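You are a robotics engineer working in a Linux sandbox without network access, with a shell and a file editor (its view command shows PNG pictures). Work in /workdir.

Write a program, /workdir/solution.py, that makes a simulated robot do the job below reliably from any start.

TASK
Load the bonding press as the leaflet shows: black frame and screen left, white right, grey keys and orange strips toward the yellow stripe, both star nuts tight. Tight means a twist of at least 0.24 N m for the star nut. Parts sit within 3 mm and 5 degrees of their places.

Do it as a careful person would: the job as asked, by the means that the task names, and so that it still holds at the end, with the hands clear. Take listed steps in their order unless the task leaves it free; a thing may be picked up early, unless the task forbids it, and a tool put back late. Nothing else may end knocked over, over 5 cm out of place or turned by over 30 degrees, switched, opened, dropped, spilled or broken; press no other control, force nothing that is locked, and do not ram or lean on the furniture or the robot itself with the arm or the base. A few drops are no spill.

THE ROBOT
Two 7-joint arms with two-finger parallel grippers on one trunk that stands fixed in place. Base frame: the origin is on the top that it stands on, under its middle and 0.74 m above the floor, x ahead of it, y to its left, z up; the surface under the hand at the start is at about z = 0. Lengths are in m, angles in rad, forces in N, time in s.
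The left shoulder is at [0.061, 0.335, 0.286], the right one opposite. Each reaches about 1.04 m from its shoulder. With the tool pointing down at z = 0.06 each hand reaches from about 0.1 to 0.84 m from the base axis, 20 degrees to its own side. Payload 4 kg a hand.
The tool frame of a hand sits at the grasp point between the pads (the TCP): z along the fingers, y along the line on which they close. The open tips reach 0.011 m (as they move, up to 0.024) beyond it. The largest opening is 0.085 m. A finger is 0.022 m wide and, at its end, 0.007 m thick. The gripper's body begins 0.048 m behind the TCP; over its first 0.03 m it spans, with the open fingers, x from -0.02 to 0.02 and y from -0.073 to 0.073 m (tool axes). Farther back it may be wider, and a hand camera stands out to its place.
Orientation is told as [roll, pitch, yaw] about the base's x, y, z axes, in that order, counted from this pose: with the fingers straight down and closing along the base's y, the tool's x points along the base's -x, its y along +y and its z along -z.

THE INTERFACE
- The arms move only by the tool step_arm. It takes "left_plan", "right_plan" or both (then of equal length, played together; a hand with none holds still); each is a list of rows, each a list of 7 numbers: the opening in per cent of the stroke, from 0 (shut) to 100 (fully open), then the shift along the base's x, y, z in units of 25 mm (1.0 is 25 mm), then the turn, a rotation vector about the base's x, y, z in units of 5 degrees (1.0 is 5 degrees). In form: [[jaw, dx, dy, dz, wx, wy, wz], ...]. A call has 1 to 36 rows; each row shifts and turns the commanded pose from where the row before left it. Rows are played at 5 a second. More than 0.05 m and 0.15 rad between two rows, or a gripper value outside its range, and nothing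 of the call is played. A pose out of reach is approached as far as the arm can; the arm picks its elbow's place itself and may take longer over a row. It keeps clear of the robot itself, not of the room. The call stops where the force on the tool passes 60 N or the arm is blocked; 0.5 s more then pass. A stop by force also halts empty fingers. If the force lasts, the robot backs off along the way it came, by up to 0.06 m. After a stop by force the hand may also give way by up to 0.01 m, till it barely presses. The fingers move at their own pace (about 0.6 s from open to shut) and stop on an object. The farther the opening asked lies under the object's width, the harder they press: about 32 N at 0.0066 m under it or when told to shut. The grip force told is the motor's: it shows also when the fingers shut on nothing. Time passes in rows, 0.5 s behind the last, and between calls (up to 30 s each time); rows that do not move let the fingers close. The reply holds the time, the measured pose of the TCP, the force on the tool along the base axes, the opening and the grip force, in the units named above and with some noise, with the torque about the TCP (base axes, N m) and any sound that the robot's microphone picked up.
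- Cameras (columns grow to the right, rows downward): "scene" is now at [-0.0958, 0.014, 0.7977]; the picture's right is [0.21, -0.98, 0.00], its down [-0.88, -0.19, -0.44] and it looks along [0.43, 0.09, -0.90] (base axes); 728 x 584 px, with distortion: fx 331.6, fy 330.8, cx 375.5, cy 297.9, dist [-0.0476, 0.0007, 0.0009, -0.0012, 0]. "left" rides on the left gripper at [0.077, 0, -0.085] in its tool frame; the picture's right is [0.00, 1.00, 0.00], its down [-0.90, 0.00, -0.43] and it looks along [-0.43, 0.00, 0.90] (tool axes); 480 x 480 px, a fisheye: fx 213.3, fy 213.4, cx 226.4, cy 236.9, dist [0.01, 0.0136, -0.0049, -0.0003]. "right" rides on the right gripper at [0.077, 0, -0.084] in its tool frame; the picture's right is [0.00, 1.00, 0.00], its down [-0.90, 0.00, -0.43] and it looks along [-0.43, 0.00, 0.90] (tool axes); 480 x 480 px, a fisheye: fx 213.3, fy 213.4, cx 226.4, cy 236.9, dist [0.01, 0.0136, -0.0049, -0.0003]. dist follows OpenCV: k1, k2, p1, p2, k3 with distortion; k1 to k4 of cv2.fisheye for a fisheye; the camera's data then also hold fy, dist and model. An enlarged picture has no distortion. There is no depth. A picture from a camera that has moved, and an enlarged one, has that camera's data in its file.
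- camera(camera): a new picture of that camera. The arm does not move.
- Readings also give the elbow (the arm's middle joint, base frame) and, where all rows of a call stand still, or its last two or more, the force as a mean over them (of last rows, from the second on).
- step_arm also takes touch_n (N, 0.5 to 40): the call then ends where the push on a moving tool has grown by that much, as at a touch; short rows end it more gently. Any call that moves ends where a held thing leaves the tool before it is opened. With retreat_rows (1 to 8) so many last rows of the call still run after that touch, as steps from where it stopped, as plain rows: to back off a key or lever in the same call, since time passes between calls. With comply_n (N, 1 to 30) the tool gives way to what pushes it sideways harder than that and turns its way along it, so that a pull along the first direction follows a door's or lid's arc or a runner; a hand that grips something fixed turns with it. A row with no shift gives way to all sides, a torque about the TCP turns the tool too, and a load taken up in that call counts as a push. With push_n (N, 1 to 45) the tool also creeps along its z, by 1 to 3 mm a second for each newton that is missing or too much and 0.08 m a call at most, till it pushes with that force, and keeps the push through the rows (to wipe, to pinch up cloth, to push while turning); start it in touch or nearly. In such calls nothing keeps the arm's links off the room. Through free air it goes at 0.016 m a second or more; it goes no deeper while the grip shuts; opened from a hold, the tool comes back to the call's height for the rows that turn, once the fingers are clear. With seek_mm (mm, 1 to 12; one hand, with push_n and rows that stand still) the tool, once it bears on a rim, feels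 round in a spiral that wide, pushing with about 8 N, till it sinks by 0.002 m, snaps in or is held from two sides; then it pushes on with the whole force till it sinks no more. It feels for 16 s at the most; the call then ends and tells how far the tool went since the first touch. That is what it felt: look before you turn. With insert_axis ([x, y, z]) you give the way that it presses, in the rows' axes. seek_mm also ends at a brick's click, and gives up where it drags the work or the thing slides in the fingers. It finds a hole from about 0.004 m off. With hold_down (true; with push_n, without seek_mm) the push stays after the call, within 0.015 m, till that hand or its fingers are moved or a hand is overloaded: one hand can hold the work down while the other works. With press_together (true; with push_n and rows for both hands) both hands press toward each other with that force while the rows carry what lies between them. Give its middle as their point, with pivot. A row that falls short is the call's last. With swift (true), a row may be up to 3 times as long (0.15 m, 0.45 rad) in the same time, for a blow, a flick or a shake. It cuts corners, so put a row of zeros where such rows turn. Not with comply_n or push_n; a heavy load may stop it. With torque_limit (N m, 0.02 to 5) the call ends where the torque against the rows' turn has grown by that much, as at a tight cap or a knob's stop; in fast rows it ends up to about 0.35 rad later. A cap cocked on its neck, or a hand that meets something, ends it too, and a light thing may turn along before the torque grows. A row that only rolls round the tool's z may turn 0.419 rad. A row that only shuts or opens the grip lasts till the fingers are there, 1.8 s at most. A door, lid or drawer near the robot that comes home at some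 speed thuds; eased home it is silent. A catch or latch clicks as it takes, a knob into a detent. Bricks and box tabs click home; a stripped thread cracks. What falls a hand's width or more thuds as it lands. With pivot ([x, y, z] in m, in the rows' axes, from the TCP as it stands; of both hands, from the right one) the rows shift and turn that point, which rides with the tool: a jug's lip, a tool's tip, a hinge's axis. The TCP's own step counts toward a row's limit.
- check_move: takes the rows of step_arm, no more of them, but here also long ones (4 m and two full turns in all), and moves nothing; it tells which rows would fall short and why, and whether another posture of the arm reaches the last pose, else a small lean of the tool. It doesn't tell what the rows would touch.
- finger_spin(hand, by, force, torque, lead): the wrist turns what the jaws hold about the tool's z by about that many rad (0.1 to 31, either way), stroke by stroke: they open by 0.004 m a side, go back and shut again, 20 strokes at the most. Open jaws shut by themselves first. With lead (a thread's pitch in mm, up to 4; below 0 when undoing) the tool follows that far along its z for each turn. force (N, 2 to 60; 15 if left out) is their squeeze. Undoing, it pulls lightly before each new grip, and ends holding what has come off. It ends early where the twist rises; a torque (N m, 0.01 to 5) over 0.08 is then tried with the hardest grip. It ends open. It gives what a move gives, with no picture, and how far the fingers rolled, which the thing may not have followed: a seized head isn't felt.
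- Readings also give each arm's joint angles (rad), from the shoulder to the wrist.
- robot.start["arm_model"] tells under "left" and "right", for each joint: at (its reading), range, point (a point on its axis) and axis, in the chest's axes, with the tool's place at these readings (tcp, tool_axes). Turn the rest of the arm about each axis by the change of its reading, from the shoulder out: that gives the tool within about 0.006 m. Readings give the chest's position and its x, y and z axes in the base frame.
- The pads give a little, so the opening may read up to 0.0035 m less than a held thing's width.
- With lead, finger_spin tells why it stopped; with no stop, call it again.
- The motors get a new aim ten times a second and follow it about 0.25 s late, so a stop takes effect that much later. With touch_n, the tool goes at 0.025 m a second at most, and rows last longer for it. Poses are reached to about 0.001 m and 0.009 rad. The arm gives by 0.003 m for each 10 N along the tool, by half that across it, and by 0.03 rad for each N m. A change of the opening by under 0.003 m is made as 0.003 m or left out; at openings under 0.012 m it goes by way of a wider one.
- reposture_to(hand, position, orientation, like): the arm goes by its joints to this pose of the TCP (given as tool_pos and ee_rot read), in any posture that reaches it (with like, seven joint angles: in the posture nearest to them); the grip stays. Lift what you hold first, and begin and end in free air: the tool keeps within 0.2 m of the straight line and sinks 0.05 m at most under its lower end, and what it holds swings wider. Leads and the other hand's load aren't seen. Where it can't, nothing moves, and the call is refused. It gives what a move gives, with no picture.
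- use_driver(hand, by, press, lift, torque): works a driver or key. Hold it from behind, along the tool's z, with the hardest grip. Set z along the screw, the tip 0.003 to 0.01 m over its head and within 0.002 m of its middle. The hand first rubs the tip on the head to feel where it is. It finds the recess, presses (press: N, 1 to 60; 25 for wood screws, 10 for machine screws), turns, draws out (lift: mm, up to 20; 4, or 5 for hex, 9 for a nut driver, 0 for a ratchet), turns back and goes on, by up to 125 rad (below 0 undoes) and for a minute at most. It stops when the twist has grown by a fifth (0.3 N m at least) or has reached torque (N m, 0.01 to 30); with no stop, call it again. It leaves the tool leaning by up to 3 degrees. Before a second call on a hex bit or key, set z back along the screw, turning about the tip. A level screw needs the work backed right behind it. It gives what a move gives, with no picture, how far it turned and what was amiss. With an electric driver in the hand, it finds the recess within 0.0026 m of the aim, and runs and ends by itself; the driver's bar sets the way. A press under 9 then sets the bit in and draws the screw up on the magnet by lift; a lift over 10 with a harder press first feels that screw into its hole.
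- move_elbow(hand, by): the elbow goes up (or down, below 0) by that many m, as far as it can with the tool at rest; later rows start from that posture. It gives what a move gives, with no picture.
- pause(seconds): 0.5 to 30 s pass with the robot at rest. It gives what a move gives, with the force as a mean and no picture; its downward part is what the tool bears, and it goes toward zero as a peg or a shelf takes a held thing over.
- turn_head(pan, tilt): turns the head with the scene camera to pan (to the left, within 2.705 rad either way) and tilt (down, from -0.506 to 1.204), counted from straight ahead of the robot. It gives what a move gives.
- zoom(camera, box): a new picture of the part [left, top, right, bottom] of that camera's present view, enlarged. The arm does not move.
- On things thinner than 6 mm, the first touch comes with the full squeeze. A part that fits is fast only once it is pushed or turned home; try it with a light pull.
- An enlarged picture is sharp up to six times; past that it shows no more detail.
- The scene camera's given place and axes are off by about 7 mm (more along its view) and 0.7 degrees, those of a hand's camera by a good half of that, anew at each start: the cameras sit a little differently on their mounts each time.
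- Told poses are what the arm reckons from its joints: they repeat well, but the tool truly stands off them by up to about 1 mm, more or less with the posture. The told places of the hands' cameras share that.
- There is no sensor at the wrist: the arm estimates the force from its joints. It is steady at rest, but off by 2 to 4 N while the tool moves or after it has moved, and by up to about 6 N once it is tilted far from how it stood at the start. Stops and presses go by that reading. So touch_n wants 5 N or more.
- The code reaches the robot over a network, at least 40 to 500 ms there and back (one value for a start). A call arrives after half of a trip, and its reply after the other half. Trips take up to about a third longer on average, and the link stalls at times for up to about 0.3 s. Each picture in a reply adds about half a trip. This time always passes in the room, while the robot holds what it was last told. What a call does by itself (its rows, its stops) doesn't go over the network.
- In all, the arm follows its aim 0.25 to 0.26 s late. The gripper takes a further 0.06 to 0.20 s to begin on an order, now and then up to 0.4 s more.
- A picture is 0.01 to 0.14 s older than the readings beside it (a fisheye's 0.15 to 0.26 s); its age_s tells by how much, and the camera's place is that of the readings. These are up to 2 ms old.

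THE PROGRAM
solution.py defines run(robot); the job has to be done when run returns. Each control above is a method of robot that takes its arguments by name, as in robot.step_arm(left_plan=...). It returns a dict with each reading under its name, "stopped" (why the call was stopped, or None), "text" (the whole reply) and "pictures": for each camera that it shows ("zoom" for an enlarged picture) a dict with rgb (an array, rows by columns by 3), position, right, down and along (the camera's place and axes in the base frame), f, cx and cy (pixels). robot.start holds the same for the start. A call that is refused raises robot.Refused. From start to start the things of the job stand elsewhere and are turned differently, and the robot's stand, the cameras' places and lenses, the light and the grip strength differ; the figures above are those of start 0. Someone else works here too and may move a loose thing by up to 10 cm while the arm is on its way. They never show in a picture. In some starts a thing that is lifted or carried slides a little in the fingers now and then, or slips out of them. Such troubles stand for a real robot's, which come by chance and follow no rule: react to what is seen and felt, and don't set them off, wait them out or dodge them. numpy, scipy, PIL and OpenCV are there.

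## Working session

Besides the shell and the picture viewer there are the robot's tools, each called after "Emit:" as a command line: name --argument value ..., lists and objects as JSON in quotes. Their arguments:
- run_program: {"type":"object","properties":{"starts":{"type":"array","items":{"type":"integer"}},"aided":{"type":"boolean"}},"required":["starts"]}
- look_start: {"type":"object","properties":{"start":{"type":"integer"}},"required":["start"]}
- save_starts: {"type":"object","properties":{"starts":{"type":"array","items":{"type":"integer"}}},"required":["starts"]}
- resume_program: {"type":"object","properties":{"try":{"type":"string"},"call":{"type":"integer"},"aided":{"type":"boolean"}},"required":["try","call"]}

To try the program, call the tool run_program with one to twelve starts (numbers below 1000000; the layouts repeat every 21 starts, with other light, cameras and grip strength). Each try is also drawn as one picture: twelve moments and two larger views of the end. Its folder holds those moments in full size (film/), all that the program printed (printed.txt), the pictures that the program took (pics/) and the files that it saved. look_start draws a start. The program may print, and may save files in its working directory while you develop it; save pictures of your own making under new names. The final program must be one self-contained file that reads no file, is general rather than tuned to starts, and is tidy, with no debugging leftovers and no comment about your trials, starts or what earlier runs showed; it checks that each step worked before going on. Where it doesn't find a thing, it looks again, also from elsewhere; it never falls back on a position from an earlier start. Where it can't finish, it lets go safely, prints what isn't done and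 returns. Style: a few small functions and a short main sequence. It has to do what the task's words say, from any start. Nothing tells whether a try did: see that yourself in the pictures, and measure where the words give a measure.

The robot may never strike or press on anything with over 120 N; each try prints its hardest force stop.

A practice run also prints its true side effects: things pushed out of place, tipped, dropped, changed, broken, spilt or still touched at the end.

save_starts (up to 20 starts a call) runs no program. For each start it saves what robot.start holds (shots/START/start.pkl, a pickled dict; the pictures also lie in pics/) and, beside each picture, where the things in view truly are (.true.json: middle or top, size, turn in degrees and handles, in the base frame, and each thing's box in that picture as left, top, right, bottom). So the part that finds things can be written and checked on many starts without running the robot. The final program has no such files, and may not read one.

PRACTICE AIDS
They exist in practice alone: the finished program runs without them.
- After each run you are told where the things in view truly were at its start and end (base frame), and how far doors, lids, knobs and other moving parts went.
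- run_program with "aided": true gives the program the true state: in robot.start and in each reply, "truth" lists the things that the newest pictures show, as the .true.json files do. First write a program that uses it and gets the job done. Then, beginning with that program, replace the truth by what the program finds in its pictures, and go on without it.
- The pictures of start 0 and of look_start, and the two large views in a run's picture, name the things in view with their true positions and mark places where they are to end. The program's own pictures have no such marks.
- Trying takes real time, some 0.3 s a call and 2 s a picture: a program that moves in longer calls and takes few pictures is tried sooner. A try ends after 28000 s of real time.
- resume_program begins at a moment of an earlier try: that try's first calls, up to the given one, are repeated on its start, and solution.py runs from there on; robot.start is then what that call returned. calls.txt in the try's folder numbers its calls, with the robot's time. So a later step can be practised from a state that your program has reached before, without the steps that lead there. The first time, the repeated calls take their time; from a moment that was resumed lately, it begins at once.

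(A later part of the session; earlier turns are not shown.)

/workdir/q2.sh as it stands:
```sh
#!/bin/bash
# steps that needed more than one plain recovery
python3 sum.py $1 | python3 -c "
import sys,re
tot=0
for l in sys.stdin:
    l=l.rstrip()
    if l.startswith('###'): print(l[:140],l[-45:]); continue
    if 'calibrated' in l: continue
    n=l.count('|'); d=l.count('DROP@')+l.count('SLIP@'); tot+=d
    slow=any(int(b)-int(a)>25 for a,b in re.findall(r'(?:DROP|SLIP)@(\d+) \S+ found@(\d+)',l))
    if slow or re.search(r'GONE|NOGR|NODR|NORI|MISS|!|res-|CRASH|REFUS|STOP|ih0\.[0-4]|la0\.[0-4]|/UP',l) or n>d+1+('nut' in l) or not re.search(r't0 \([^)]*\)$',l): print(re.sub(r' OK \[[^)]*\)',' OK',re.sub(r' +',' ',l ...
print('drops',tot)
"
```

```bash
cd /workdir; ./q2.sh 027 420
```

```text
### runs/027_start0 ['The press is loaded and both nuts are tight.', 'END [2166.8, 1190] real 1223 s cpu 139'] .', 'END [2166.8, 1190] real 1223 s cpu 139']
 mould 1 @73 |L9/t-15 GONE (t0) found@86 |L17/t-20 s0.1 OK
 black screen 1 @288 |L10/t-10 DROP@304 (t3) found@315 |L9/t-10 s-0.9 OK OK
 pad 1 @423 |R1/t-0 DROP@438 (t28) found@448 |R27/t-30 s0.7 OK
 block -1 @589 |R1/t-0 MOVED |R0/t-0 DROP@607 (t29) found@629 |L7/t-0 GONE (t29) found@642 |R4/t-0 s0.5 OK
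 nut 1 @743 |L0/t-0 DROP@757 (t0) found@776 |R16/t-0 DROP@789 (t46) found@827 |L10/t-20 s1.1 astray |R3/t-0 DROP@873 (t180) found@885 |R2/t-0/UP s-0.1 astray |L40/t45/right/UP |R3/t-0 MOVED |R3/t-0 s-0.7 spin spin spin res+ OK
 nut -1 @998 |R1/t-0 DROP@1010 (t0) found@1028 |R0/t-0 DROP@1041 (t180) found@1053 |R0/t-0/UP s0.7 astray |L39/t45/right/UP |R0/t-0 DROP@1127 (t0) found@1145 |R4/t-0 s-0.1 spin spin spin res+ OK
### runs/027_start11 ["Stopped: the nut wasn't found. Not done: nut (right)", 'END [2143.2, 1274] real 1572 s cpu 342'] )", 'END [2143.2, 1274] real 1572 s cpu 342']
 black frame 1 @210 |R7/t-0 DROP@224 (t10) found@234 |R27/t-10 GONE (t0) found@249 |R27/t-10 s1.4 OK
 black screen 1 @317 |L3/t-0 DROP@330 (t33) found@423 |L5/t5 NOGRASP |R7/t-0 s-0.3 OK OK
 pad 1 @524 |L6/t-0 DROP@537 (t0) found@547 |L0/t-0 s0.4 OK
 block 1 @612 |R2/t-0 DROP@625 (t3) found@635 |R3/t-0 s0.3 OK
 bar 0 @699 |R0/t-0 DROP@713 (t0) found@723 |R0/t-0 s5.4! s-1.1 OK
 nut 1 @768 |L14/t-35 DROP@784 (t90) found@1003 |R7/t15 DROP@1015 (t0) found@1034 |L3/t-0 s0.5 spin spin spin res+ OK
 nut -1 @1079
### runs/027_start12 ["Stopped: the bar wasn't found. Not done: bar (across), nut (left), nut (right)", 'END [1297.0, 929] real 948 s cpu 16 ht)", 'END [1297.0, 929] real 948 s cpu 168']
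 pad -1 @479 |R18/t-20 MOVED |R13/t-15 DROP@497 (t0) found@507 |R2/t-0 s0.3 OK
 block -1 @594 |R1/t-0 MOVED |R1/t-0 GONE (t0) found@617 |R8/t15 DROP@629 (t2) found@655 |R0/t-0 GONE (t2) found@680 |R0/t-0 GONE (t2) found@707 |L4/t-0 GONE (t2) found@730 |R4/t-0 GONE (t2) found@742 |R4/t-0 s0.2 OK
 bar 0 @774 |R0/t-0 DROP@788 (t0)
### runs/027_start13 ['The press is loaded and both nuts are tight.', 'END [1774.1, 925] real 974 s cpu 105'] ht.', 'END [1774.1, 925] real 974 s cpu 105']
 black screen 1 @294 |L19/t5 DROP@308 (t12) found@342 |R15/t-5 s-0.5 OK OK
### runs/027_start14 ["Stopped: the bar wasn't found. Not done: bar (across), nut (left), nut (right)", 'END [1404.0, 840] real 868 s cpu 12 ht)", 'END [1404.0, 840] real 868 s cpu 122']
 white screen -1 @369 |L3/t-0 DROP@383 (t3) found@393 |L4/t-0 NOGRASP |R4/t-0 s-1.0 OK OK
 bar 0 @694 |L3/t-0 DROP@709 (t90)
### runs/027_start2 ["Stopped: the nut can't be brought to its place. Not done: nut (left), nut (right)", 'END [3629.3, 2469] real 2884 s cp )", 'END [3629.3, 2469] real 2884 s cpu 946']
 white frame -1 @232 |L34/t-20 DROP@245 (t18) found@255 |L56/t-5 NOGRASP |R57/t-10 NOGRASP |R7/t-0/drag NODRAG |L21/t-5 MOVED |L38/t-0 SLIP@313 (t1) found@336 |L37/t-0 s0.3 OK
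 block -1 @688 |R4/t-10 DROP@702 (t0) found@712 |R4/t-10 GONE (t0) found@727 |R7/t-5 s0.3 OK
 nut 1 @815 |L0/t-0 DROP@827 (t0) found@917 |L82/t-0 GONE (t0) found@1095 |R93/t-5/UP GONE (t0) found@1187 |L105/t-0 GONE (t0) found@1280 |R75/t-25/UP GONE (t0) found@1441 |R90/t-0/UP GONE (t0) found@1536 |R73/t15/UP GONE (t0) found@1620 |L85/t-0 GONE (t0) found@1704 |L91/t-0 GONE (t0) found@1784 |L107/t-0 GONE (t0) found@1961 |R93/t-0/UP GONE (t0) found@2044 |L65/t-0 GONE (t0) found@2126 |L116/t-0 GONE (t0) found@22
### runs/027_start3 ["Stopped: the nut wasn't found. Not done: nut (right)", 'END [1948.2, 1299] real 1485 s cpu 297'] )", 'END [1948.2, 1299] real 1485 s cpu 297']
 pad -1 @442 |R39/t-40 MOVED |L13/t-0 DROP@461 (t0) found@472 |L8/t-0 s-0.5 OK
 block 1 @503 |R2/t-0 MOVED |R2/t-0 DROP@522 (t0) found@532 |R2/t-0 s0.5 OK
 bar 0 @618 |R0/t-0 DROP@631 (t180) found@641 |R0/t-0/drag |R0/t-0 s-0.9 OK
 nut 1 @688 |L0/t-0 DROP@702 (t0) found@721 |L0/t-0 s0.2 astray |R3/t-0 DROP@769 (t0) found@787 |R4/t-0 DROP@799 (t90) found@1034 |R7/t-0 s0.7 spin spin spin res+ OK
 nut -1 @1086
### runs/027_start5 ["Stopped: the nut wasn't found. Not done: nut (right)", 'END [2557.6, 1629] real 1887 s cpu 434'] )", 'END [2557.6, 1629] real 1887 s cpu 434']
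 pad -1 @439 |L10/t-0 GONE (t0) found@452 |R25/t-30 DROP@468 (t32) found@502 |R30/t-35 s-0.1 OK
 block 1 @533 |R10/t20/drag MOVED |R4/t-0/drag |R10/t-0 DROP@571 (t7) found@581 |R5/t-10 MOVED |R8/t-10 s0.5 OK
 block -1 @618 |R1/t-0 DROP@632 (t12) found@642 |R10/t-20 s2.1 astray |R0/t-0 s0.0 OK
 bar 0 @706 |L0/t-0/drag |L0/t-0 DROP@736 (t180) found@746 |L0/t-0 s0.9 OK
 nut 1 @777 |L3/t-0 DROP@789 (t180) found@895 |R94/t-0 GONE (t180) found@1109 |R4/t-0 DROP@1121 (t180) found@1189 |R1/t-0/UP s-0.2 astray |L30/t45/right/UP |R3/t-0 MOVED |R3/t-0 DROP@1270 (t0) found@1288 |L3/t-0 s0.5 spin spin spin res+ OK
 nut -1 @1338 found@1419 |R0/t-0/UP GONE (t0)
### runs/027_start6 ["Stopped: the nut wasn't found. Not done: nut (right)", 'END [3427.8, 2150] real 2372 s cpu 603'] )", 'END [3427.8, 2150] real 2372 s cpu 603']
 mould 1 @80 |L5/t-10 GONE (t0) found@95 |L5/t-10 DROP@107 (t7) found@117 |R3/t-0 s0.2 OK
 mould -1 @150 |R11/t-25 DROP@163 (t6) found@180 |R0/t-0 MOVED |R35/t-0 s0.6 OK
 black frame 1 @218 |L21/t-25 DROP@233 (t3) found@243 |L15/t-15 SLIP@255 (t15) found@266 |R78/t-0 NOGRASP |L80/t-10 SLIP@290 NOGRASP |R5/t-0/drag NODRAG |R21/t-0 s0.9 OK
 white screen -1 @462 |L4/t-0 MOVED |L4/t-0 NOGRASP |L16/t-0 MISSED |L25/t-0 DROP@493 (t9) found@503 |L5/t-0/drag NODRAG |R22/t10 GONE (t0) found@530 |R18/t-0 s-1.0 OK OK
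 pad 1 @571 |R7/t-0 DROP@584 (t17) found@594 |L69/t-10 NOGRASP |R68/t-5 SLIP@622 (t17) found@633 |R8/t-20/drag NODRAG |R23/t-0 MOVED |L28/t-15 s-0.5 OK
 pad -1 @685 |R28/t-30 DROP@699 (t18) found@711 |L64/t-0 NOGRASP |L68/t-0 NOGRASP |R8/t-20/drag NODRAG |R12/t-0 MOVED |R16/t-15 s-0.3 OK
 bar 0 @898 |R0/t-0/drag |R0/t-0 DROP@928 (t0) found@939 |L1/t-0 s0.5 OK
 nut 1 @973 |L0/t-0 DROP@985 (t180) found@998 |L2/t-0/UP s-0.1 astray |L40/t45/right/UP |R3/t-0 DROP@1070 (t0) found@1141 |R5/t-0 GONE (t0) found@1358 |R4/t-0 DROP@1371 (t0) found@1389 |L89/t-50 MISSED |R82/t25 GONE (t0) found@1470 |R5/t-0 la0.55#405 GONE (t0) found@1494 |R93/t40 GONE (t0) found@1567 |R5/t-0 la0.54#448 la0.55#449 s0.3 spin spin spin res+ OK
 nut -1 @1613 found@1737 |L87/t-50 la0.61#519 MISSED |R78/t20 GONE (t50) found@1894 |L98/t-50 SLIP@1907 (t46) found@1927 |R96/t35 GONE (t46)
### runs/027_start8 ["Stopped: the nut can't be brought to its place. Not done: nut (left), nut (right)", 'END [2872.6, 2239] real 2574 s cp )", 'END [2872.6, 2239] real 2574 s cpu 853']
 nut 1 @743 |L0/t-0 DROP@755 (t6) found@835 |L105/t-0 GONE (t6) found@930 |R84/t10/UP GONE (t6) found@1022 |L42/t-0 GONE (t6) found@1108 |L78/t-0 GONE (t6) found@1194 |R81/t20/UP GONE (t6) found@1289 |R45/t20/UP GONE (t6) found@1383 |L45/t-0 GONE (t6) found@1473 |L86/t-15 GONE (t6) found@1559 |L68/t-0/UP GONE (t6) found@1641 |L87/t-15 GONE (t6) found@1725 |L40/t-0 GONE (t6) found@1805 |R55/t25/UP GONE (t6) found@1892
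drops 131
```

```bash
cd /workdir && ls && cat build.sh && wc -l src/*.py && cat src/a_geom.py src/b_parts.py
```

```text
ba.py
ba1.py
ba2.py
base0.py
build.sh
core.py
core_bak.py
dev.py
e1.py
ed.py
kin0.py
lg.py
meas0.py
meas1.py
mont.py
pics
q.sh
q2.sh
rect.py
runs
shots
show.sh
solution.py
src
src_020
src_022
start0
sum.py
t1.py
t10.py
t11.py
t12.py
t13.py
t14.py
t15.py
t16.py
t17.py
t2.py
t3.py
t4.py
t5.py
t6.py
t7.py
t8.py
t9.py
tplan.py
tv.py
tv2.py
view
x_bar.py
x_cfg.py
x_drop.py
x_lean.py
x_probe.py
x_resume.py
x_tight.py
x_tq.py
#!/bin/bash
cd /workdir
python3 - "$@" <<'P'
import glob,sys
parts=[open(f).read().strip('\n') for f in sorted(glob.glob('src/[a-z]_*.py'))]
s='\n\n\n'.join(parts)+'\n'
open('core.py','w').write(s)
for extra in sys.argv[1:]:
    s+='\n\n'+open(extra).read()
open('solution.py','w').write(s)
P
   56 src/a_geom.py
  121 src/b_parts.py
  157 src/c_vision.py
  177 src/d_arm.py
  699 src/e_job.py
 1210 total
"""Loads the bonding press in the leaflet's order: moulds, frames, screens, pads, blocks, bar, nuts.

Lengths are in mm and angles in degrees, except where the robot is spoken to. Poses are 4 x 4
matrices in the base frame. A part's origin is the middle of its underside and its x runs along
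it, away from the keys or the orange strip; the press's x points away from the yellow stripe.
"""
import itertools
from dataclasses import dataclass

import cv2
import numpy as np
from numpy.linalg import inv, norm
from scipy.optimize import least_squares
from scipy.spatial.transform import Rotation


# ---------------------------------------------------------------- poses

def pose(x=0, y=0, z=0, yaw=0, pitch=0, roll=0):
    T = np.eye(4)
    T[:3, :3] = Rotation.from_euler("xyz", [roll, pitch, yaw], degrees=True).as_matrix()
    T[:3, 3] = x, y, z
    return T


def unpose(T):
    """x, y, z, yaw, pitch, roll of a pose."""
    return np.r_[T[:3, 3], Rotation.from_matrix(T[:3, :3]).as_euler("xyz", degrees=True)[::-1]]


def apply(T, points):
    return np.asarray(points, float) @ T[:3, :3].T + T[:3, 3]


def raised(T, dz):
    return pose(z=dz) @ T


def wrap(angle, period=360):
    return (angle + period / 2) % period - period / 2


def apart(A, B):
    """Distance between two poses as seen from above."""
    return norm(A[:2, 3] - B[:2, 3])


def lean(T):
    return np.degrees(np.arccos(min(1, abs(T[2, 2]))))


def corners(box):
    return np.array(list(itertools.product(*np.reshape(box, (3, 2)))), float)


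DOWN = pose(pitch=180)
# ---------------------------------------------------------------- the parts

LIGHT, DARK, EITHER = (1 / 3, 1 / 3, 1 / 3), (-1 / 3, -1 / 3, -1 / 3), (0, 0, 0)
GREEN, RED, BLUE, AMBER = (-1, 1, -.2), (1, -.5, -.5), (-.7, 0, .7), (.6, .1, -.7)
NOT_GREEN = (.5, -1, .5)


def side(a, b, z, tone, drop=0, step=4):
    """Samples of an edge that has the part on its left: rows of point, outward normal, height
    of the face below the edge, and the tone by which the inside differs from the outside."""
    a, b = np.array(a, float), np.array(b, float)
    n = max(2, round(norm(b - a) / step))
    dx, dy = (b - a) / norm(b - a)
    return [[*(a + (b - a) * (i + .5) / n), z, dy, -dx, 0, drop, *tone] for i in range(n)]


def rect(x0, x1, y0, y1, z, tone, drop=0, step=4, trim=1):
    ends = [((x0 + trim, y0), (x1 - trim, y0)), ((x1, y0 + trim), (x1, y1 - trim)),
            ((x1 - trim, y1), (x0 + trim, y1)), ((x0, y1 - trim), (x0, y0 + trim))]
    return [row for a, b in ends if np.dot(np.subtract(b, a), np.subtract(b, a)) > 1
            for row in side(a, b, z, tone, drop, step)]


def ring(x, y, r, z, tone, n=12, drop=0, lobe=0):
    a = (np.arange(n) + .5) * 2 * np.pi / n
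    radius, slope = r + lobe * np.cos(6 * a), -6 * lobe * np.sin(6 * a)
    out = a - np.arctan2(slope, radius)
    return [[x + q * np.cos(b), y + q * np.sin(b), z, np.cos(c), np.sin(c), 0, drop, *tone]
            for q, b, c in zip(radius, a, out)]


def fourfold(rows):
    """The rows together with their mirror images in x and y."""
    return [list(np.multiply(row, [sx, sy, 1, sx, sy, 1, 1, 1, 1, 1]))
            for sx in (1, -1) for sy in (1, -1) for row in rows]


def frame_edges(white, close):
    """From close by the metal plate may mirror a lamp, so there the strip tells black from white."""
    marks = DARK if white else LIGHT
    strip = AMBER if not close else (.1, -.4, -.6) if white else (.8, .2, 0)
    return (rect(-56.6, -44.4, -18.2, 18.2, 5, strip, step=2 if close else 2.5) + ring(50.5, 13.1, 5.5, 5, marks)
            + rect(-40.5, 40.5, -21.25, 21.25, 5, EITHER if close else marks, step=7 if close else 4)
            + (rect(-61.9, 61.9, -29.35, 29.35, 6.4, LIGHT, 6.4, step=12, trim=8) if white else []))


def screen_edges(white):
    marks = DARK if white else LIGHT
    return ([row for y in (-16, 0, 16) for row in rect(-54.6, -48.55, y - 4.55, y + 4.55, 4.2, marks, step=2)]
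            + side((56, -11), (56, 11), 4.2, marks, step=2) + side((54.55, 11), (54.55, -11), 4.2, marks, step=2)
            + rect(-43, 45, -25, 25, 4.2, DARK if white else EITHER, step=6 if white else 12)
            + rect(-60, 60, -27.5, 27.5, 4, LIGHT if white else EITHER, 4, step=8 if white else 16, trim=6))


@dataclass(eq=False)
class Kind:
    """What the program knows about one kind of thing."""
    name: str
    edges: list
    boxes: list                 # its solid, as x0, x1, y0, y1, z0, z1
    turn: float = 360           # the smallest turn that leaves it looking the same
    marks: list = None          # the edges by which it is spotted from afar, if they are others
    coarse: float = 3           # the size of its features from afar
    shown: float = .5           # the share of its edges that a picture should show
    contrast: float = .15       # the least that its edges usually show
    store: float = 0            # height of its underside where it is kept
    width: float = 0            # across the place where it is gripped
    pinch: float = 8            # how far under that width the jaws are sent
    tips: float = 0             # height of the fingertips over its underside in the grip
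    slide: float = 0            # how far from its middle it may be gripped
    seat: float = 0             # height of its underside in the press
    entry: float = 0            # how far over the seat it first meets the press
    early: float = 0            # how far over the seat the hand's way down ends

    def __post_init__(self):
        self.edges = np.array(self.edges, float)
        self.marks = np.array([row for row in self.marks or self.edges if any(row[7:])], float)
        self.hull = np.vstack([corners(box) for box in self.boxes])
        self.noun = self.name.split()[-1]


PLATE, POST, NEST = 16, 122.4, 52       # the press: height of its plate, y of its posts and of its moulds
PRESS = Kind("press",
             rect(-83, -74, -130.8, 130.8, PLATE, AMBER, step=6) + rect(-85, 85, -140, 140, PLATE, EITHER, step=5)
             + fourfold(ring(60, 126, 4.25, PLATE, EITHER)),
             [(-85, 85, -140, 140, 0, PLATE)]
             + [(-r, r, y - r, y + r, 0, top) for y in (POST, -POST) for r, top in ((8, 57), (4, 87))])
MOULD = Kind("mould",
             fourfold(side((36, 28.1), (0, 28.1), 8.2, GREEN, 8.2) + side((70.1, 0), (70.1, 10), 8.2, GREEN, 8.2)
                      + side((69, 36.1), (41, 36.1), 27.6, GREEN, 27.6, 3) + side((70.1, 13), (70.1, 35), 27.6, GREEN, 27.6, 3)
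                      + side((40.2, 35.5), (40.2, 32), 27.6, GREEN, 27.6))
             + ring(40.1, 0, 3.2, 8.2, NOT_GREEN) + ring(-40.1, 0, 3.2, 8.2, NOT_GREEN),
             [(-70, 70, -28, 28, 0, 8)]
             + [(*sorted((sx * x, sx * 70)), *sorted((sy * y, sy * 36)), 0, 27.5)
                for sx in (1, -1) for sy in (1, -1) for x, y in ((40.3, 30), (62.5, 12))],
             turn=180, coarse=4, contrast=.09, width=56, tips=1, slide=18, seat=PLATE, entry=6)
BLACK_FRAME, WHITE_FRAME = (
    Kind(name + " frame", frame_edges(name == "white", True), [(-61.5, 61.5, -29, 29, 0, 5)],
         marks=frame_edges(name == "white", False), coarse=2, contrast=.15,
         store=14, width=58, tips=-2, slide=18, seat=24, entry=20) for name in ("black", "white"))
BLACK_SCREEN, WHITE_SCREEN = (
    Kind(name + " screen", screen_edges(name == "white"), [(-60, 60, -27.5, 27.5, 0, 4)], coarse=1.5, contrast=.12,
         store=14, width=55, pinch=4, tips=-1, slide=18, seat=29, entry=15, early=2.4) for name in ("black", "white"))
PAD = Kind("pad", rect(-61, 61, -28.5, 28.5, 5, RED, 5, step=3, trim=2), [(-61, 61, -28.5, 28.5, 0, 5)],
           turn=180, contrast=.25, store=14, width=57, pinch=4, tips=-.5, slide=18, seat=33, entry=11)
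BLOCK = Kind("block", rect(-61, 61, -28.5, 28.5, 7, BLUE, 7, step=3, trim=2),
             [(-61, 61, -28.5, 28.5, 0, 7), (-20, 20, -12, 12, 7, 20)],
             turn=180, width=24, tips=9.5, seat=37.8, entry=6)
HOLES = ring(POST, 0, 5, 12, DARK, 24) + ring(-POST, 0, 5, 12, DARK, 24)
BAR = Kind("bar", fourfold(side((136, 12), (0, 12), 12, EITHER, step=8) + side((137, 0), (137, 11), 12, EITHER, step=1.5)) + HOLES,
           [(-137, 137, -12, 12, 0, 12)], turn=180, marks=rect(-137, 137, -12, 12, 12, DARK, 12, step=8) + HOLES,
           shown=.7, contrast=.07, width=24, tips=3, seat=58, entry=29)
NUT = Kind("nut", ring(0, 0, 17, 18.9, DARK, 72, drop=10.7, lobe=2) + ring(0, 0, 4.3, 19.6, DARK, 20),
           [(-14, 14, -14, 14, 0, 19)], turn=60, contrast=.2, width=34, pinch=11, tips=7, seat=70, entry=17, early=8)
UPTURNED_NUT = Kind("nut", ring(0, 0, 17, 11.6, DARK, 72, drop=10.7, lobe=2)
                    + ring(0, 0, 8.5, 19.6, EITHER, 36) + ring(0, 0, 4.3, 19.6, DARK, 20),
                    [(-14, 14, -14, 14, 0, 11), (-6, 6, -6, 6, 11, 19)],
                    turn=60, contrast=.12, width=17.5, tips=12.5, entry=4)
PRESS_WITH_MOULDS = Kind("loaded press",
                         [*PRESS.edges, *(row + [0, y, PLATE, *[0] * 7] for y in (NEST, -NEST) for row in MOULD.edges)],
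                         PRESS.boxes, contrast=.1)
```

```bash
cd /workdir && cat src/c_vision.py
```

```text
# ---------------------------------------------------------------- seeing

FLAT = (30, 30, .3, 15, .05, .05)       # leeway of a fit: x, y, z, yaw, pitch, roll


class View:
    """A picture with its camera's pose and the solids that may stand in its way."""

    def __init__(self, picture, T=None, solids=()):
        self.lens, self.solids = picture, list(solids)
        self.rgb = cv2.GaussianBlur(picture["rgb"].astype(np.float32), (0, 0), .7)
        self.T = told_camera(picture) if T is None else T

    def project(self, points):
        p, c = self.lens, apply(inv(self.T), points)
        xy = c[:, :2] / np.maximum(c[:, 2:], 1)
        r = norm(xy, axis=1, keepdims=True) + 1e-9
        k = p.get("dist")
        if p.get("model") == "fisheye":
            t = np.arctan(r)
            xy = xy / r * t * np.polyval([*k[::-1], 1], np.minimum(t, 1.3) ** 2)
        elif k is not None:
            swap = xy[:, ::-1] * xy
            xy = (xy * np.polyval([k[4], k[1], k[0], 1], np.minimum(r, 1.8) ** 2)
                  + 2 * swap * [k[2], k[3]] + (r ** 2 + 2 * xy ** 2) * [k[3], k[2]])
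        return xy * [p["f"], p.get("fy", p["f"])] + [p["cx"] - .5, p["cy"] - .5]

    def inside(self, uv, margin=4):
        h, w = self.rgb.shape[:2]
        ok = np.all((uv > margin) & (uv < [w - margin, h - margin]), axis=1)
        if self.lens.get("model") == "fisheye":
            ok &= norm(uv - [self.lens["cx"], self.lens["cy"]], axis=1) < .49 * w - margin
        return ok

    def hidden(self, points, solids=()):
        out = np.zeros(len(points), bool)
        for T, box in [*self.solids, *solids]:
            eye = apply(inv(T), self.T[:3, 3])
            ray = apply(inv(T), points) - eye + 1e-9
            t = (np.reshape(box, (3, 2)).T[:, None] - eye) / ray
            enter, leave = t.min(0).max(1), t.max(0).min(1)
            out |= (enter < leave) & (enter > 0) & (enter < .99)
        return out

    def sample(self, uv):
        uv = uv.astype(np.float32)
        return cv2.remap(self.rgb, uv[..., 0], uv[..., 1], cv2.INTER_LINEAR, borderMode=cv2.BORDER_REPLICATE)

    def plan(self, area, z, cell):
        """The area (x0, x1, y0, y1) at height z as seen from above, and which cells are in sight."""
        x, y = np.meshgrid(np.arange(*area[:2], cell), np.arange(*area[2:], cell), indexing="ij")
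        points = np.c_[x.ravel(), y.ravel(), np.full(x.size, z)]
        uv = self.project(points)
        return self.sample(uv.reshape(*x.shape, 2)), self.inside(uv).reshape(x.shape)


def told_camera(picture):
    T = np.eye(4)
    T[:3, :3] = Rotation.from_matrix(np.c_[picture["right"], picture["down"], picture["along"]]).as_matrix()
    T[:3, 3] = np.multiply(picture["position"], 1000)
    return T


def solid(kind, T):
    return [(T, box) for box in kind.boxes]


def find_edges(view, kind, T, reach):
    """Looks within reach of each edge sample in sight for the edge in the picture. Gives the
    samples, their directions and offsets in pixels, pixels per mm and the edges' strengths."""
    points, out, drop, tone = np.split(kind.edges, [3, 6, 7], axis=1)
    facing = np.sum((apply(inv(T), view.T[:3, 3]) - points) * out, axis=1, keepdims=True) > 0
    points = points - facing * drop * [0, 0, 1]
    uv = view.project(apply(T, points))
    ok = view.inside(uv) & ~view.hidden(apply(T, points + .5 * out + [0, 0, .3]), solid(kind, T))
    if not ok.any():
        return None
    points, out, tone, uv = points[ok], out[ok], tone[ok], uv[ok]
    along = view.project(apply(T, points + .1 * np.cross([0, 0, 1], out))) - uv
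    scale = norm(along, axis=1) * 10
    along /= norm(along, axis=1, keepdims=True)
    across = along[:, ::-1] * [1, -1]
    across *= np.sign(np.sum(across * (view.project(apply(T, points + .1 * out)) - uv), axis=1))[:, None]
    pitch = np.maximum(reach * scale, 2.5) / 10
    steps = np.arange(-12, 13) * pitch[:, None]
    profile = np.mean([view.sample((uv + s * along * np.minimum(scale, 4)[:, None])[:, None]
                                   + steps[..., None] * across[:, None]) for s in (-.6, -.3, 0, .3, .6)], axis=0)
    jump = (profile[:, :-2] - profile[:, 2:]) / (profile.mean((1, 2)) + 25)[:, None, None]
    signed = np.einsum("nsc,nc->ns", jump, tone)
    answer = np.where(tone.any(axis=1)[:, None], signed, norm(jump, axis=2) / 1.7)
    answer /= np.minimum(pitch, 1)[:, None]
    peak = (answer[:, 1:-1] >= answer[:, :-2]) & (answer[:, 1:-1] > answer[:, 2:])
    merit = np.sqrt(np.maximum(answer[:, 1:-1], 0)) * peak * np.exp(-(np.arange(-10, 11) / 12) ** 2)
    rows, best = np.arange(len(uv)), merit.argmax(1) + 1
    a, b, c = (answer[rows, best + d] for d in (-1, 0, 1))
    offset = (best - 11 + np.clip((a - c) / (2 * np.minimum(a - 2 * b + c, -1e-9)), -1, 1)) * pitch
    return points, across, offset, scale, np.where(merit.max(1) > 0, b, 0)


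def fit(views, kind, start, leeway=FLAT, reach=5):
    """Draws the pose onto the edges in the pictures. Gives it with the share of edges that match."""
    x, leeway = np.zeros(6), np.array(leeway, float)
    for reach in np.geomspace(reach, .6, 7):
        T = start @ pose(*x)
        nudged = [start @ pose(*(x + d)) for d in np.eye(6) * .01]
        found = []
        for view in views:
            edges = find_edges(view, kind, T, reach)
            if edges:
                points, across, offset, scale, strength = edges
                uv = view.project(apply(T, points))
                J = np.transpose([np.sum((view.project(apply(N, points)) - uv) * across, 1) * 100 for N in nudged])
                found.append(np.c_[J, offset, scale, strength])
        if sum(map(len, found)) < .15 * len(kind.edges):
            return start, 0
        J, (offset, scale, strength) = np.vstack(found)[:, :6], np.vstack(found)[:, 6:].T
        step = np.zeros(6)
        for spread in (1, .6, .4, .3):
            miss = (offset - J @ step) / np.maximum(spread * reach * scale, .5)
            weight = strength ** 2 / (strength ** 2 + kind.contrast ** 2) / (1 + miss ** 2) ** 2
            step = np.linalg.solve((J.T * weight) @ J + np.diag(leeway ** -2.), (J.T * weight) @ offset - x / leeway ** 2)
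        x += step
    match = (abs(offset - J @ step) < np.maximum(.8, .3 * scale)) * np.clip(2 * strength / kind.contrast - 1, 0, 1)
    return start @ pose(*x), match.sum() / max(len(match), kind.shown * len(kind.edges))


def spot(view, kind, area, z, count=4):
    """The likeliest poses of a thing that lies flat at height z within the area."""
    cell = min(kind.coarse, 2.5)
    reach = np.abs(kind.hull[:, :2]).max()
    pad = int(norm(kind.hull[:, :2], axis=1).max() / cell) + 3
    origin = np.array(area[::2]) - pad * cell
    wide = np.add(area, np.array([-1, 1, -1, 1]) * pad * cell)
    rgb, seen = view.plan(wide, z + np.median(kind.marks[:, 2] - kind.marks[:, 6] / 2), cell)
    level = cv2.GaussianBlur(np.log(rgb + 25), (0, 0), .8 * kind.coarse / cell)
    gx, gy = (g * seen[..., None] * kind.coarse / cell for g in np.gradient(level, axis=(0, 1)))
    edges = kind.marks[np.linspace(0, len(kind.marks) - 1, 70).astype(int)]
    answers, (h, w) = {}, np.subtract(seen.shape, 2 * pad)
    best, best_yaw = np.zeros((h, w), np.int16), np.zeros((h, w))
    for yaw in np.linspace(0, kind.turn, int(kind.turn * reach / 100 / kind.coarse), endpoint=False):
        turn, total = pose(yaw=yaw), np.zeros((h, w), np.int16)
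        for (i, j, _), (nx, ny, _), tone in zip(np.rint(apply(turn, edges[:, :3]) / cell).astype(int) + pad,
                                                apply(turn, edges[:, 3:6]), edges[:, 7:]):
            key = (round(np.arctan2(ny, nx) * 8 / np.pi) % 16, *tone)
            if key not in answers:
                a = key[0] * np.pi / 8
                g = -(gx * np.float32(np.cos(a)) + gy * np.float32(np.sin(a))) @ tone.astype(np.float32)
                answers[key] = (100 * g / (abs(g) + .08)).astype(np.int16)
            total += answers[key][i:i + h, j:j + w]
        better = total > best
        best[better], best_yaw[better] = total[better], yaw
    poses = []
    for _ in range(count):
        i, j = np.unravel_index(best.argmax(), best.shape)
        poses.append(pose(*(origin + (np.array([i, j]) + pad) * cell), z, best_yaw[i, j]))
        cv2.circle(best, (int(j), int(i)), int(20 / cell), 0, -1)
    return poses
```

```bash
cd /workdir && cat src/d_arm.py
```

```text
# ---------------------------------------------------------------- an arm

STROKE, TRAVEL = 85.3, 135              # the largest opening; height of the tool on its ways
UPPER, FORE, HAND = 420.8, 314.3, 309.5


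def tip_reach(opening):
    """How far the fingertips stand out past the tool's origin."""
    return 24.2 - .00272 * (opening - 16) ** 2


def hand_solid(T, opening):
    half, tip = opening / 2, tip_reach(opening)
    finger = [(-11, 11, half, half + 7.5, tip - 38, tip), (-9, 9, half, half + 14, tip - 44, tip - 8),
              (-20, 20, half - 8, half + 10, -80, tip - 43), (-14, 14, half, half + 33, tip - 75, tip - 43)]
    mirrored = [(x0, x1, -y1, -y0, z0, z1) for x0, x1, y0, y1, z0, z1 in finger]
    body = [(-20, 20, -70, 70, -100, tip - 75), (-64, 40, -38, 38, -140, -66), (-48, 48, -48, 48, -360, -140),
            (60, 102, -18, 18, -125, -87), (40, 88, -47, 47, -200, -135)]
    return [(T, box) for box in finger + mirrored + body]


def gap(these, those):
    """The least distance between two sets of boxes, below 0 where they overlap."""
    def widest(a, b):
        points = np.array([apply(T, corners(box)) for T, box in b])
        local = np.array([apply(inv(T), points) for T, _ in a])
        limits = np.reshape([box for _, box in a], (-1, 1, 3, 2))
        return np.maximum(local.min(2) - limits[..., 1], limits[..., 0] - local.max(2)).max(2)
    return np.maximum(widest(these, those), widest(those, these).T).min()


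class Arm:
    def __init__(self, robot, name):
        self.robot, self.name, self.sign = robot, name, 1 if name == "left" else -1
        start = robot.start
        points = np.array(start["arm_model"][name]["point"]) + start["chest position"]
        self.shoulder = np.r_[points[0, :2], points[1, 2]] * 1000
        self.aim, self.opening = None, STROKE
        self.take(start)
        self.mount = inv(self.T) @ told_camera(robot.camera(camera=name)["pictures"][name])

    def take(self, reply):
        """Notes a reply's readings. The aim follows the tool, unless that only gives under a push.
        Tells whether the call ran to its end."""
        roll, pitch, yaw = np.degrees(reply[self.name + "_ee_rot"])
        self.T = pose(*np.multiply(reply[self.name + "_tool_pos"], 1000), yaw, pitch, roll) @ DOWN
        self.joints = np.array(reply[self.name + "_joint angles"])
        self.width = reply[self.name + "_grip_width"] * 1000
        self.squeeze = reply[self.name + "_gripper_force"]
        self.reply = reply
        off = np.inf if self.aim is None else np.abs(unpose(inv(self.aim) @ self.T) / [.7, .7, .7, .45, .45, .45]).max()
        bears = not reply["stopped"] and norm(reply[self.name + "_wrist_force"]) > 7
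        if off > (12 if bears else 1):
            self.aim = self.T
        return not reply["stopped"]

    def wrist(self, T):
        return T[:3, 3] - HAND * T[:3, 2] - self.shoulder

    def posture(self, T):
        """Joint angles for a tool pose with the elbow up, and how freely the arm moves there (0 to 1)."""
        w = self.wrist(T)
        bearing = np.arctan2(w[1], w[0])
        elbow = np.arccos(np.clip((w @ w - UPPER ** 2 - FORE ** 2) / (2 * UPPER * FORE), -1, 1))
        lift = np.arctan2(norm(w[:2]), w[2]) - np.arctan2(FORE * np.sin(elbow), UPPER + FORE * np.cos(elbow))
        W = Rotation.from_euler("ZY", [bearing, lift + elbow]).as_matrix().T @ T[:3, :3] * [-1, -1, 1]
        twist = np.arctan(W[1, 2] / (W[0, 2] + 1e-9))
        W = Rotation.from_euler("z", -twist).as_matrix() @ W
        bend, roll = np.arctan2(W[0, 2], W[2, 2]), np.arctan2(W[1, 0], W[1, 1])
        s = self.sign
        room = min((2.5 - elbow) / .12, (elbow - .3) / .5, (2.92 - abs(roll)) / .4, (1.95 - abs(bend)) / .2,
                   (1.2 - abs(twist)) / .5, (2 - abs(bearing)) / .2, 1)
        return np.array([-s * bearing, lift, 0, elbow, s * twist, bend, s * roll]), room

    def play(self, poses, **options):
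        """Runs the tool through the poses, one row each."""
        for first in range(0, len(poses), 36):
            rows = []
            for T in poses[first:first + 36]:
                turn = Rotation.from_matrix(T[:3, :3] @ self.aim[:3, :3].T).as_rotvec(degrees=True)
                rows.append([100 * self.opening / STROKE, *(T - self.aim)[:3, 3] / 25, *turn / 5])
                self.aim = T
            if not self.take(self.robot.step_arm(**{self.name + "_plan": np.array(rows).tolist()}, **options)):
                return False
        return True

    def line(self, goal, step=20, **options):
        """A straight move. Tells whether it got there."""
        start = self.aim
        turn = Rotation.from_matrix(goal[:3, :3] @ start[:3, :3].T).as_rotvec()
        n = int(max(norm((goal - start)[:3, 3]) / step, norm(turn) / .1)) + 1
        poses = []
        for t in np.arange(1, n + 1) / n:
            T = start + t * (goal - start)
            T[:3, :3] = Rotation.from_rotvec(t * turn).as_matrix() @ start[:3, :3]
            poses.append(T)
        return self.play(poses, **options) and self.at(goal)

    def at(self, goal):
        off = unpose(inv(goal) @ self.T)
        return norm(off[:3]) < 4 and norm(off[3:]) < 2

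    def poised(self, goal):
        """Whether the tool is at the goal with the arm in the expected posture."""
        return self.at(goal) and np.abs(self.joints - self.posture(goal)[0]).max() < .6

    def way(self, start, goal):
        """Poses along a line that skirts the shoulder, turning the way round that the wrist allows."""
        def split(T):
            axis = np.cross([0, 0, -1], T[:3, 2])
            tilt = axis * np.radians(lean(T)) / max(norm(axis), 1e-9)
            upright = Rotation.from_rotvec(-tilt).as_matrix() @ T[:3, :3]
            w = self.wrist(T)
            swivel = (np.arctan2(-upright[1, 0], -upright[0, 0]) - np.arctan2(w[1], w[0])) % (2 * np.pi)
            return np.r_[w[:2], T[2, 3], tilt, swivel]
        a, b = split(start), split(goal)
        nearest = min(260, norm(a[:2]), norm(b[:2]))
        poses = [start]
        for t in np.linspace(0, 1, 301)[1:]:
            x, y, z, *tilt, swivel = a + t * (b - a)
            T = pose(yaw=np.degrees(np.arctan2(y, x) + swivel)) @ DOWN
            T[:3, :3] = Rotation.from_rotvec(tilt).as_matrix() @ T[:3, :3]
            T[:2, 3] = np.multiply((x, y), max(1, nearest / np.hypot(x, y))) + self.shoulder[:2] + HAND * T[:2, 2]
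            T[2, 3] = z
            step = inv(poses[-1]) @ T
            if t == 1 or norm(step[:3, 3]) > 28 or Rotation.from_matrix(step[:3, :3]).magnitude() > .11:
                poses.append(T)
        return poses[1:]

    def reposture(self, T):
        self.aim = T
        try:
            self.take(self.robot.reposture_to(
                hand=self.name, position=(T[:3, 3] / 1000).tolist(), like=self.posture(T)[0].tolist(),
                orientation=np.radians(unpose(T @ DOWN)[:2:-1]).tolist()))
        except self.robot.Refused:
            self.aim = self.T

    def travel(self, goal, height=TRAVEL):
        """Up, across and down to the goal. Tells whether it got there."""
        if self.aim[2, 3] < height - 1 and not self.line(raised(self.aim, height - self.aim[2, 3])):
            return False
        over = raised(goal, max(0, height - goal[2, 3]))
        if not self.play(self.way(self.aim, over)):
            return False
        if not self.poised(over):
            self.reposture(over)
        return self.at(over) and (over[2, 3] == goal[2, 3] or self.line(goal))

    def jaws(self, opening):
        self.opening = float(np.clip(opening, 0, STROKE))
        self.play([self.aim] * 3)

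    def holds(self, kind):
        return self.squeeze > 4 and self.opening + 1 < self.width and -5.5 < self.width - kind.width < 4.5

    def view(self, solids=(), zoom=None):
        """The hand camera's picture, or its enlargement around the points given as zoom."""
        self.take(self.robot.pause(seconds=.5))
        if zoom is None:
            picture = self.robot.camera(camera=self.name)["pictures"][self.name]
        else:
            picture = enlarge(self.robot, self.name, View(self.robot.start["pictures"][self.name], self.T @ self.mount), zoom)
        return View(picture, self.T @ self.mount, [*solids, *hand_solid(self.T, self.width)])


def enlarge(robot, camera, whole, points):
    uv, size = whole.project(points), np.array(whole.rgb.shape[1::-1])
    half = np.clip(np.max(np.ptp(uv, axis=0) / size) * .54, 1 / 12, .45) * size
    middle = np.clip((uv.min(0) + uv.max(0)) / 2, half, size - half)
    return robot.zoom(camera=camera, box=[int(v) for v in (*(middle - half), *(middle + half))])["pictures"]["zoom"]


def surround(kind, T, margin):
    """The corners of a thing's outline, widened by the margin."""
    low, high = kind.hull.min(0) - [margin, margin, 0], kind.hull.max(0) + [margin, margin, 0]
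    return apply(T, corners(np.c_[low, high]))
```

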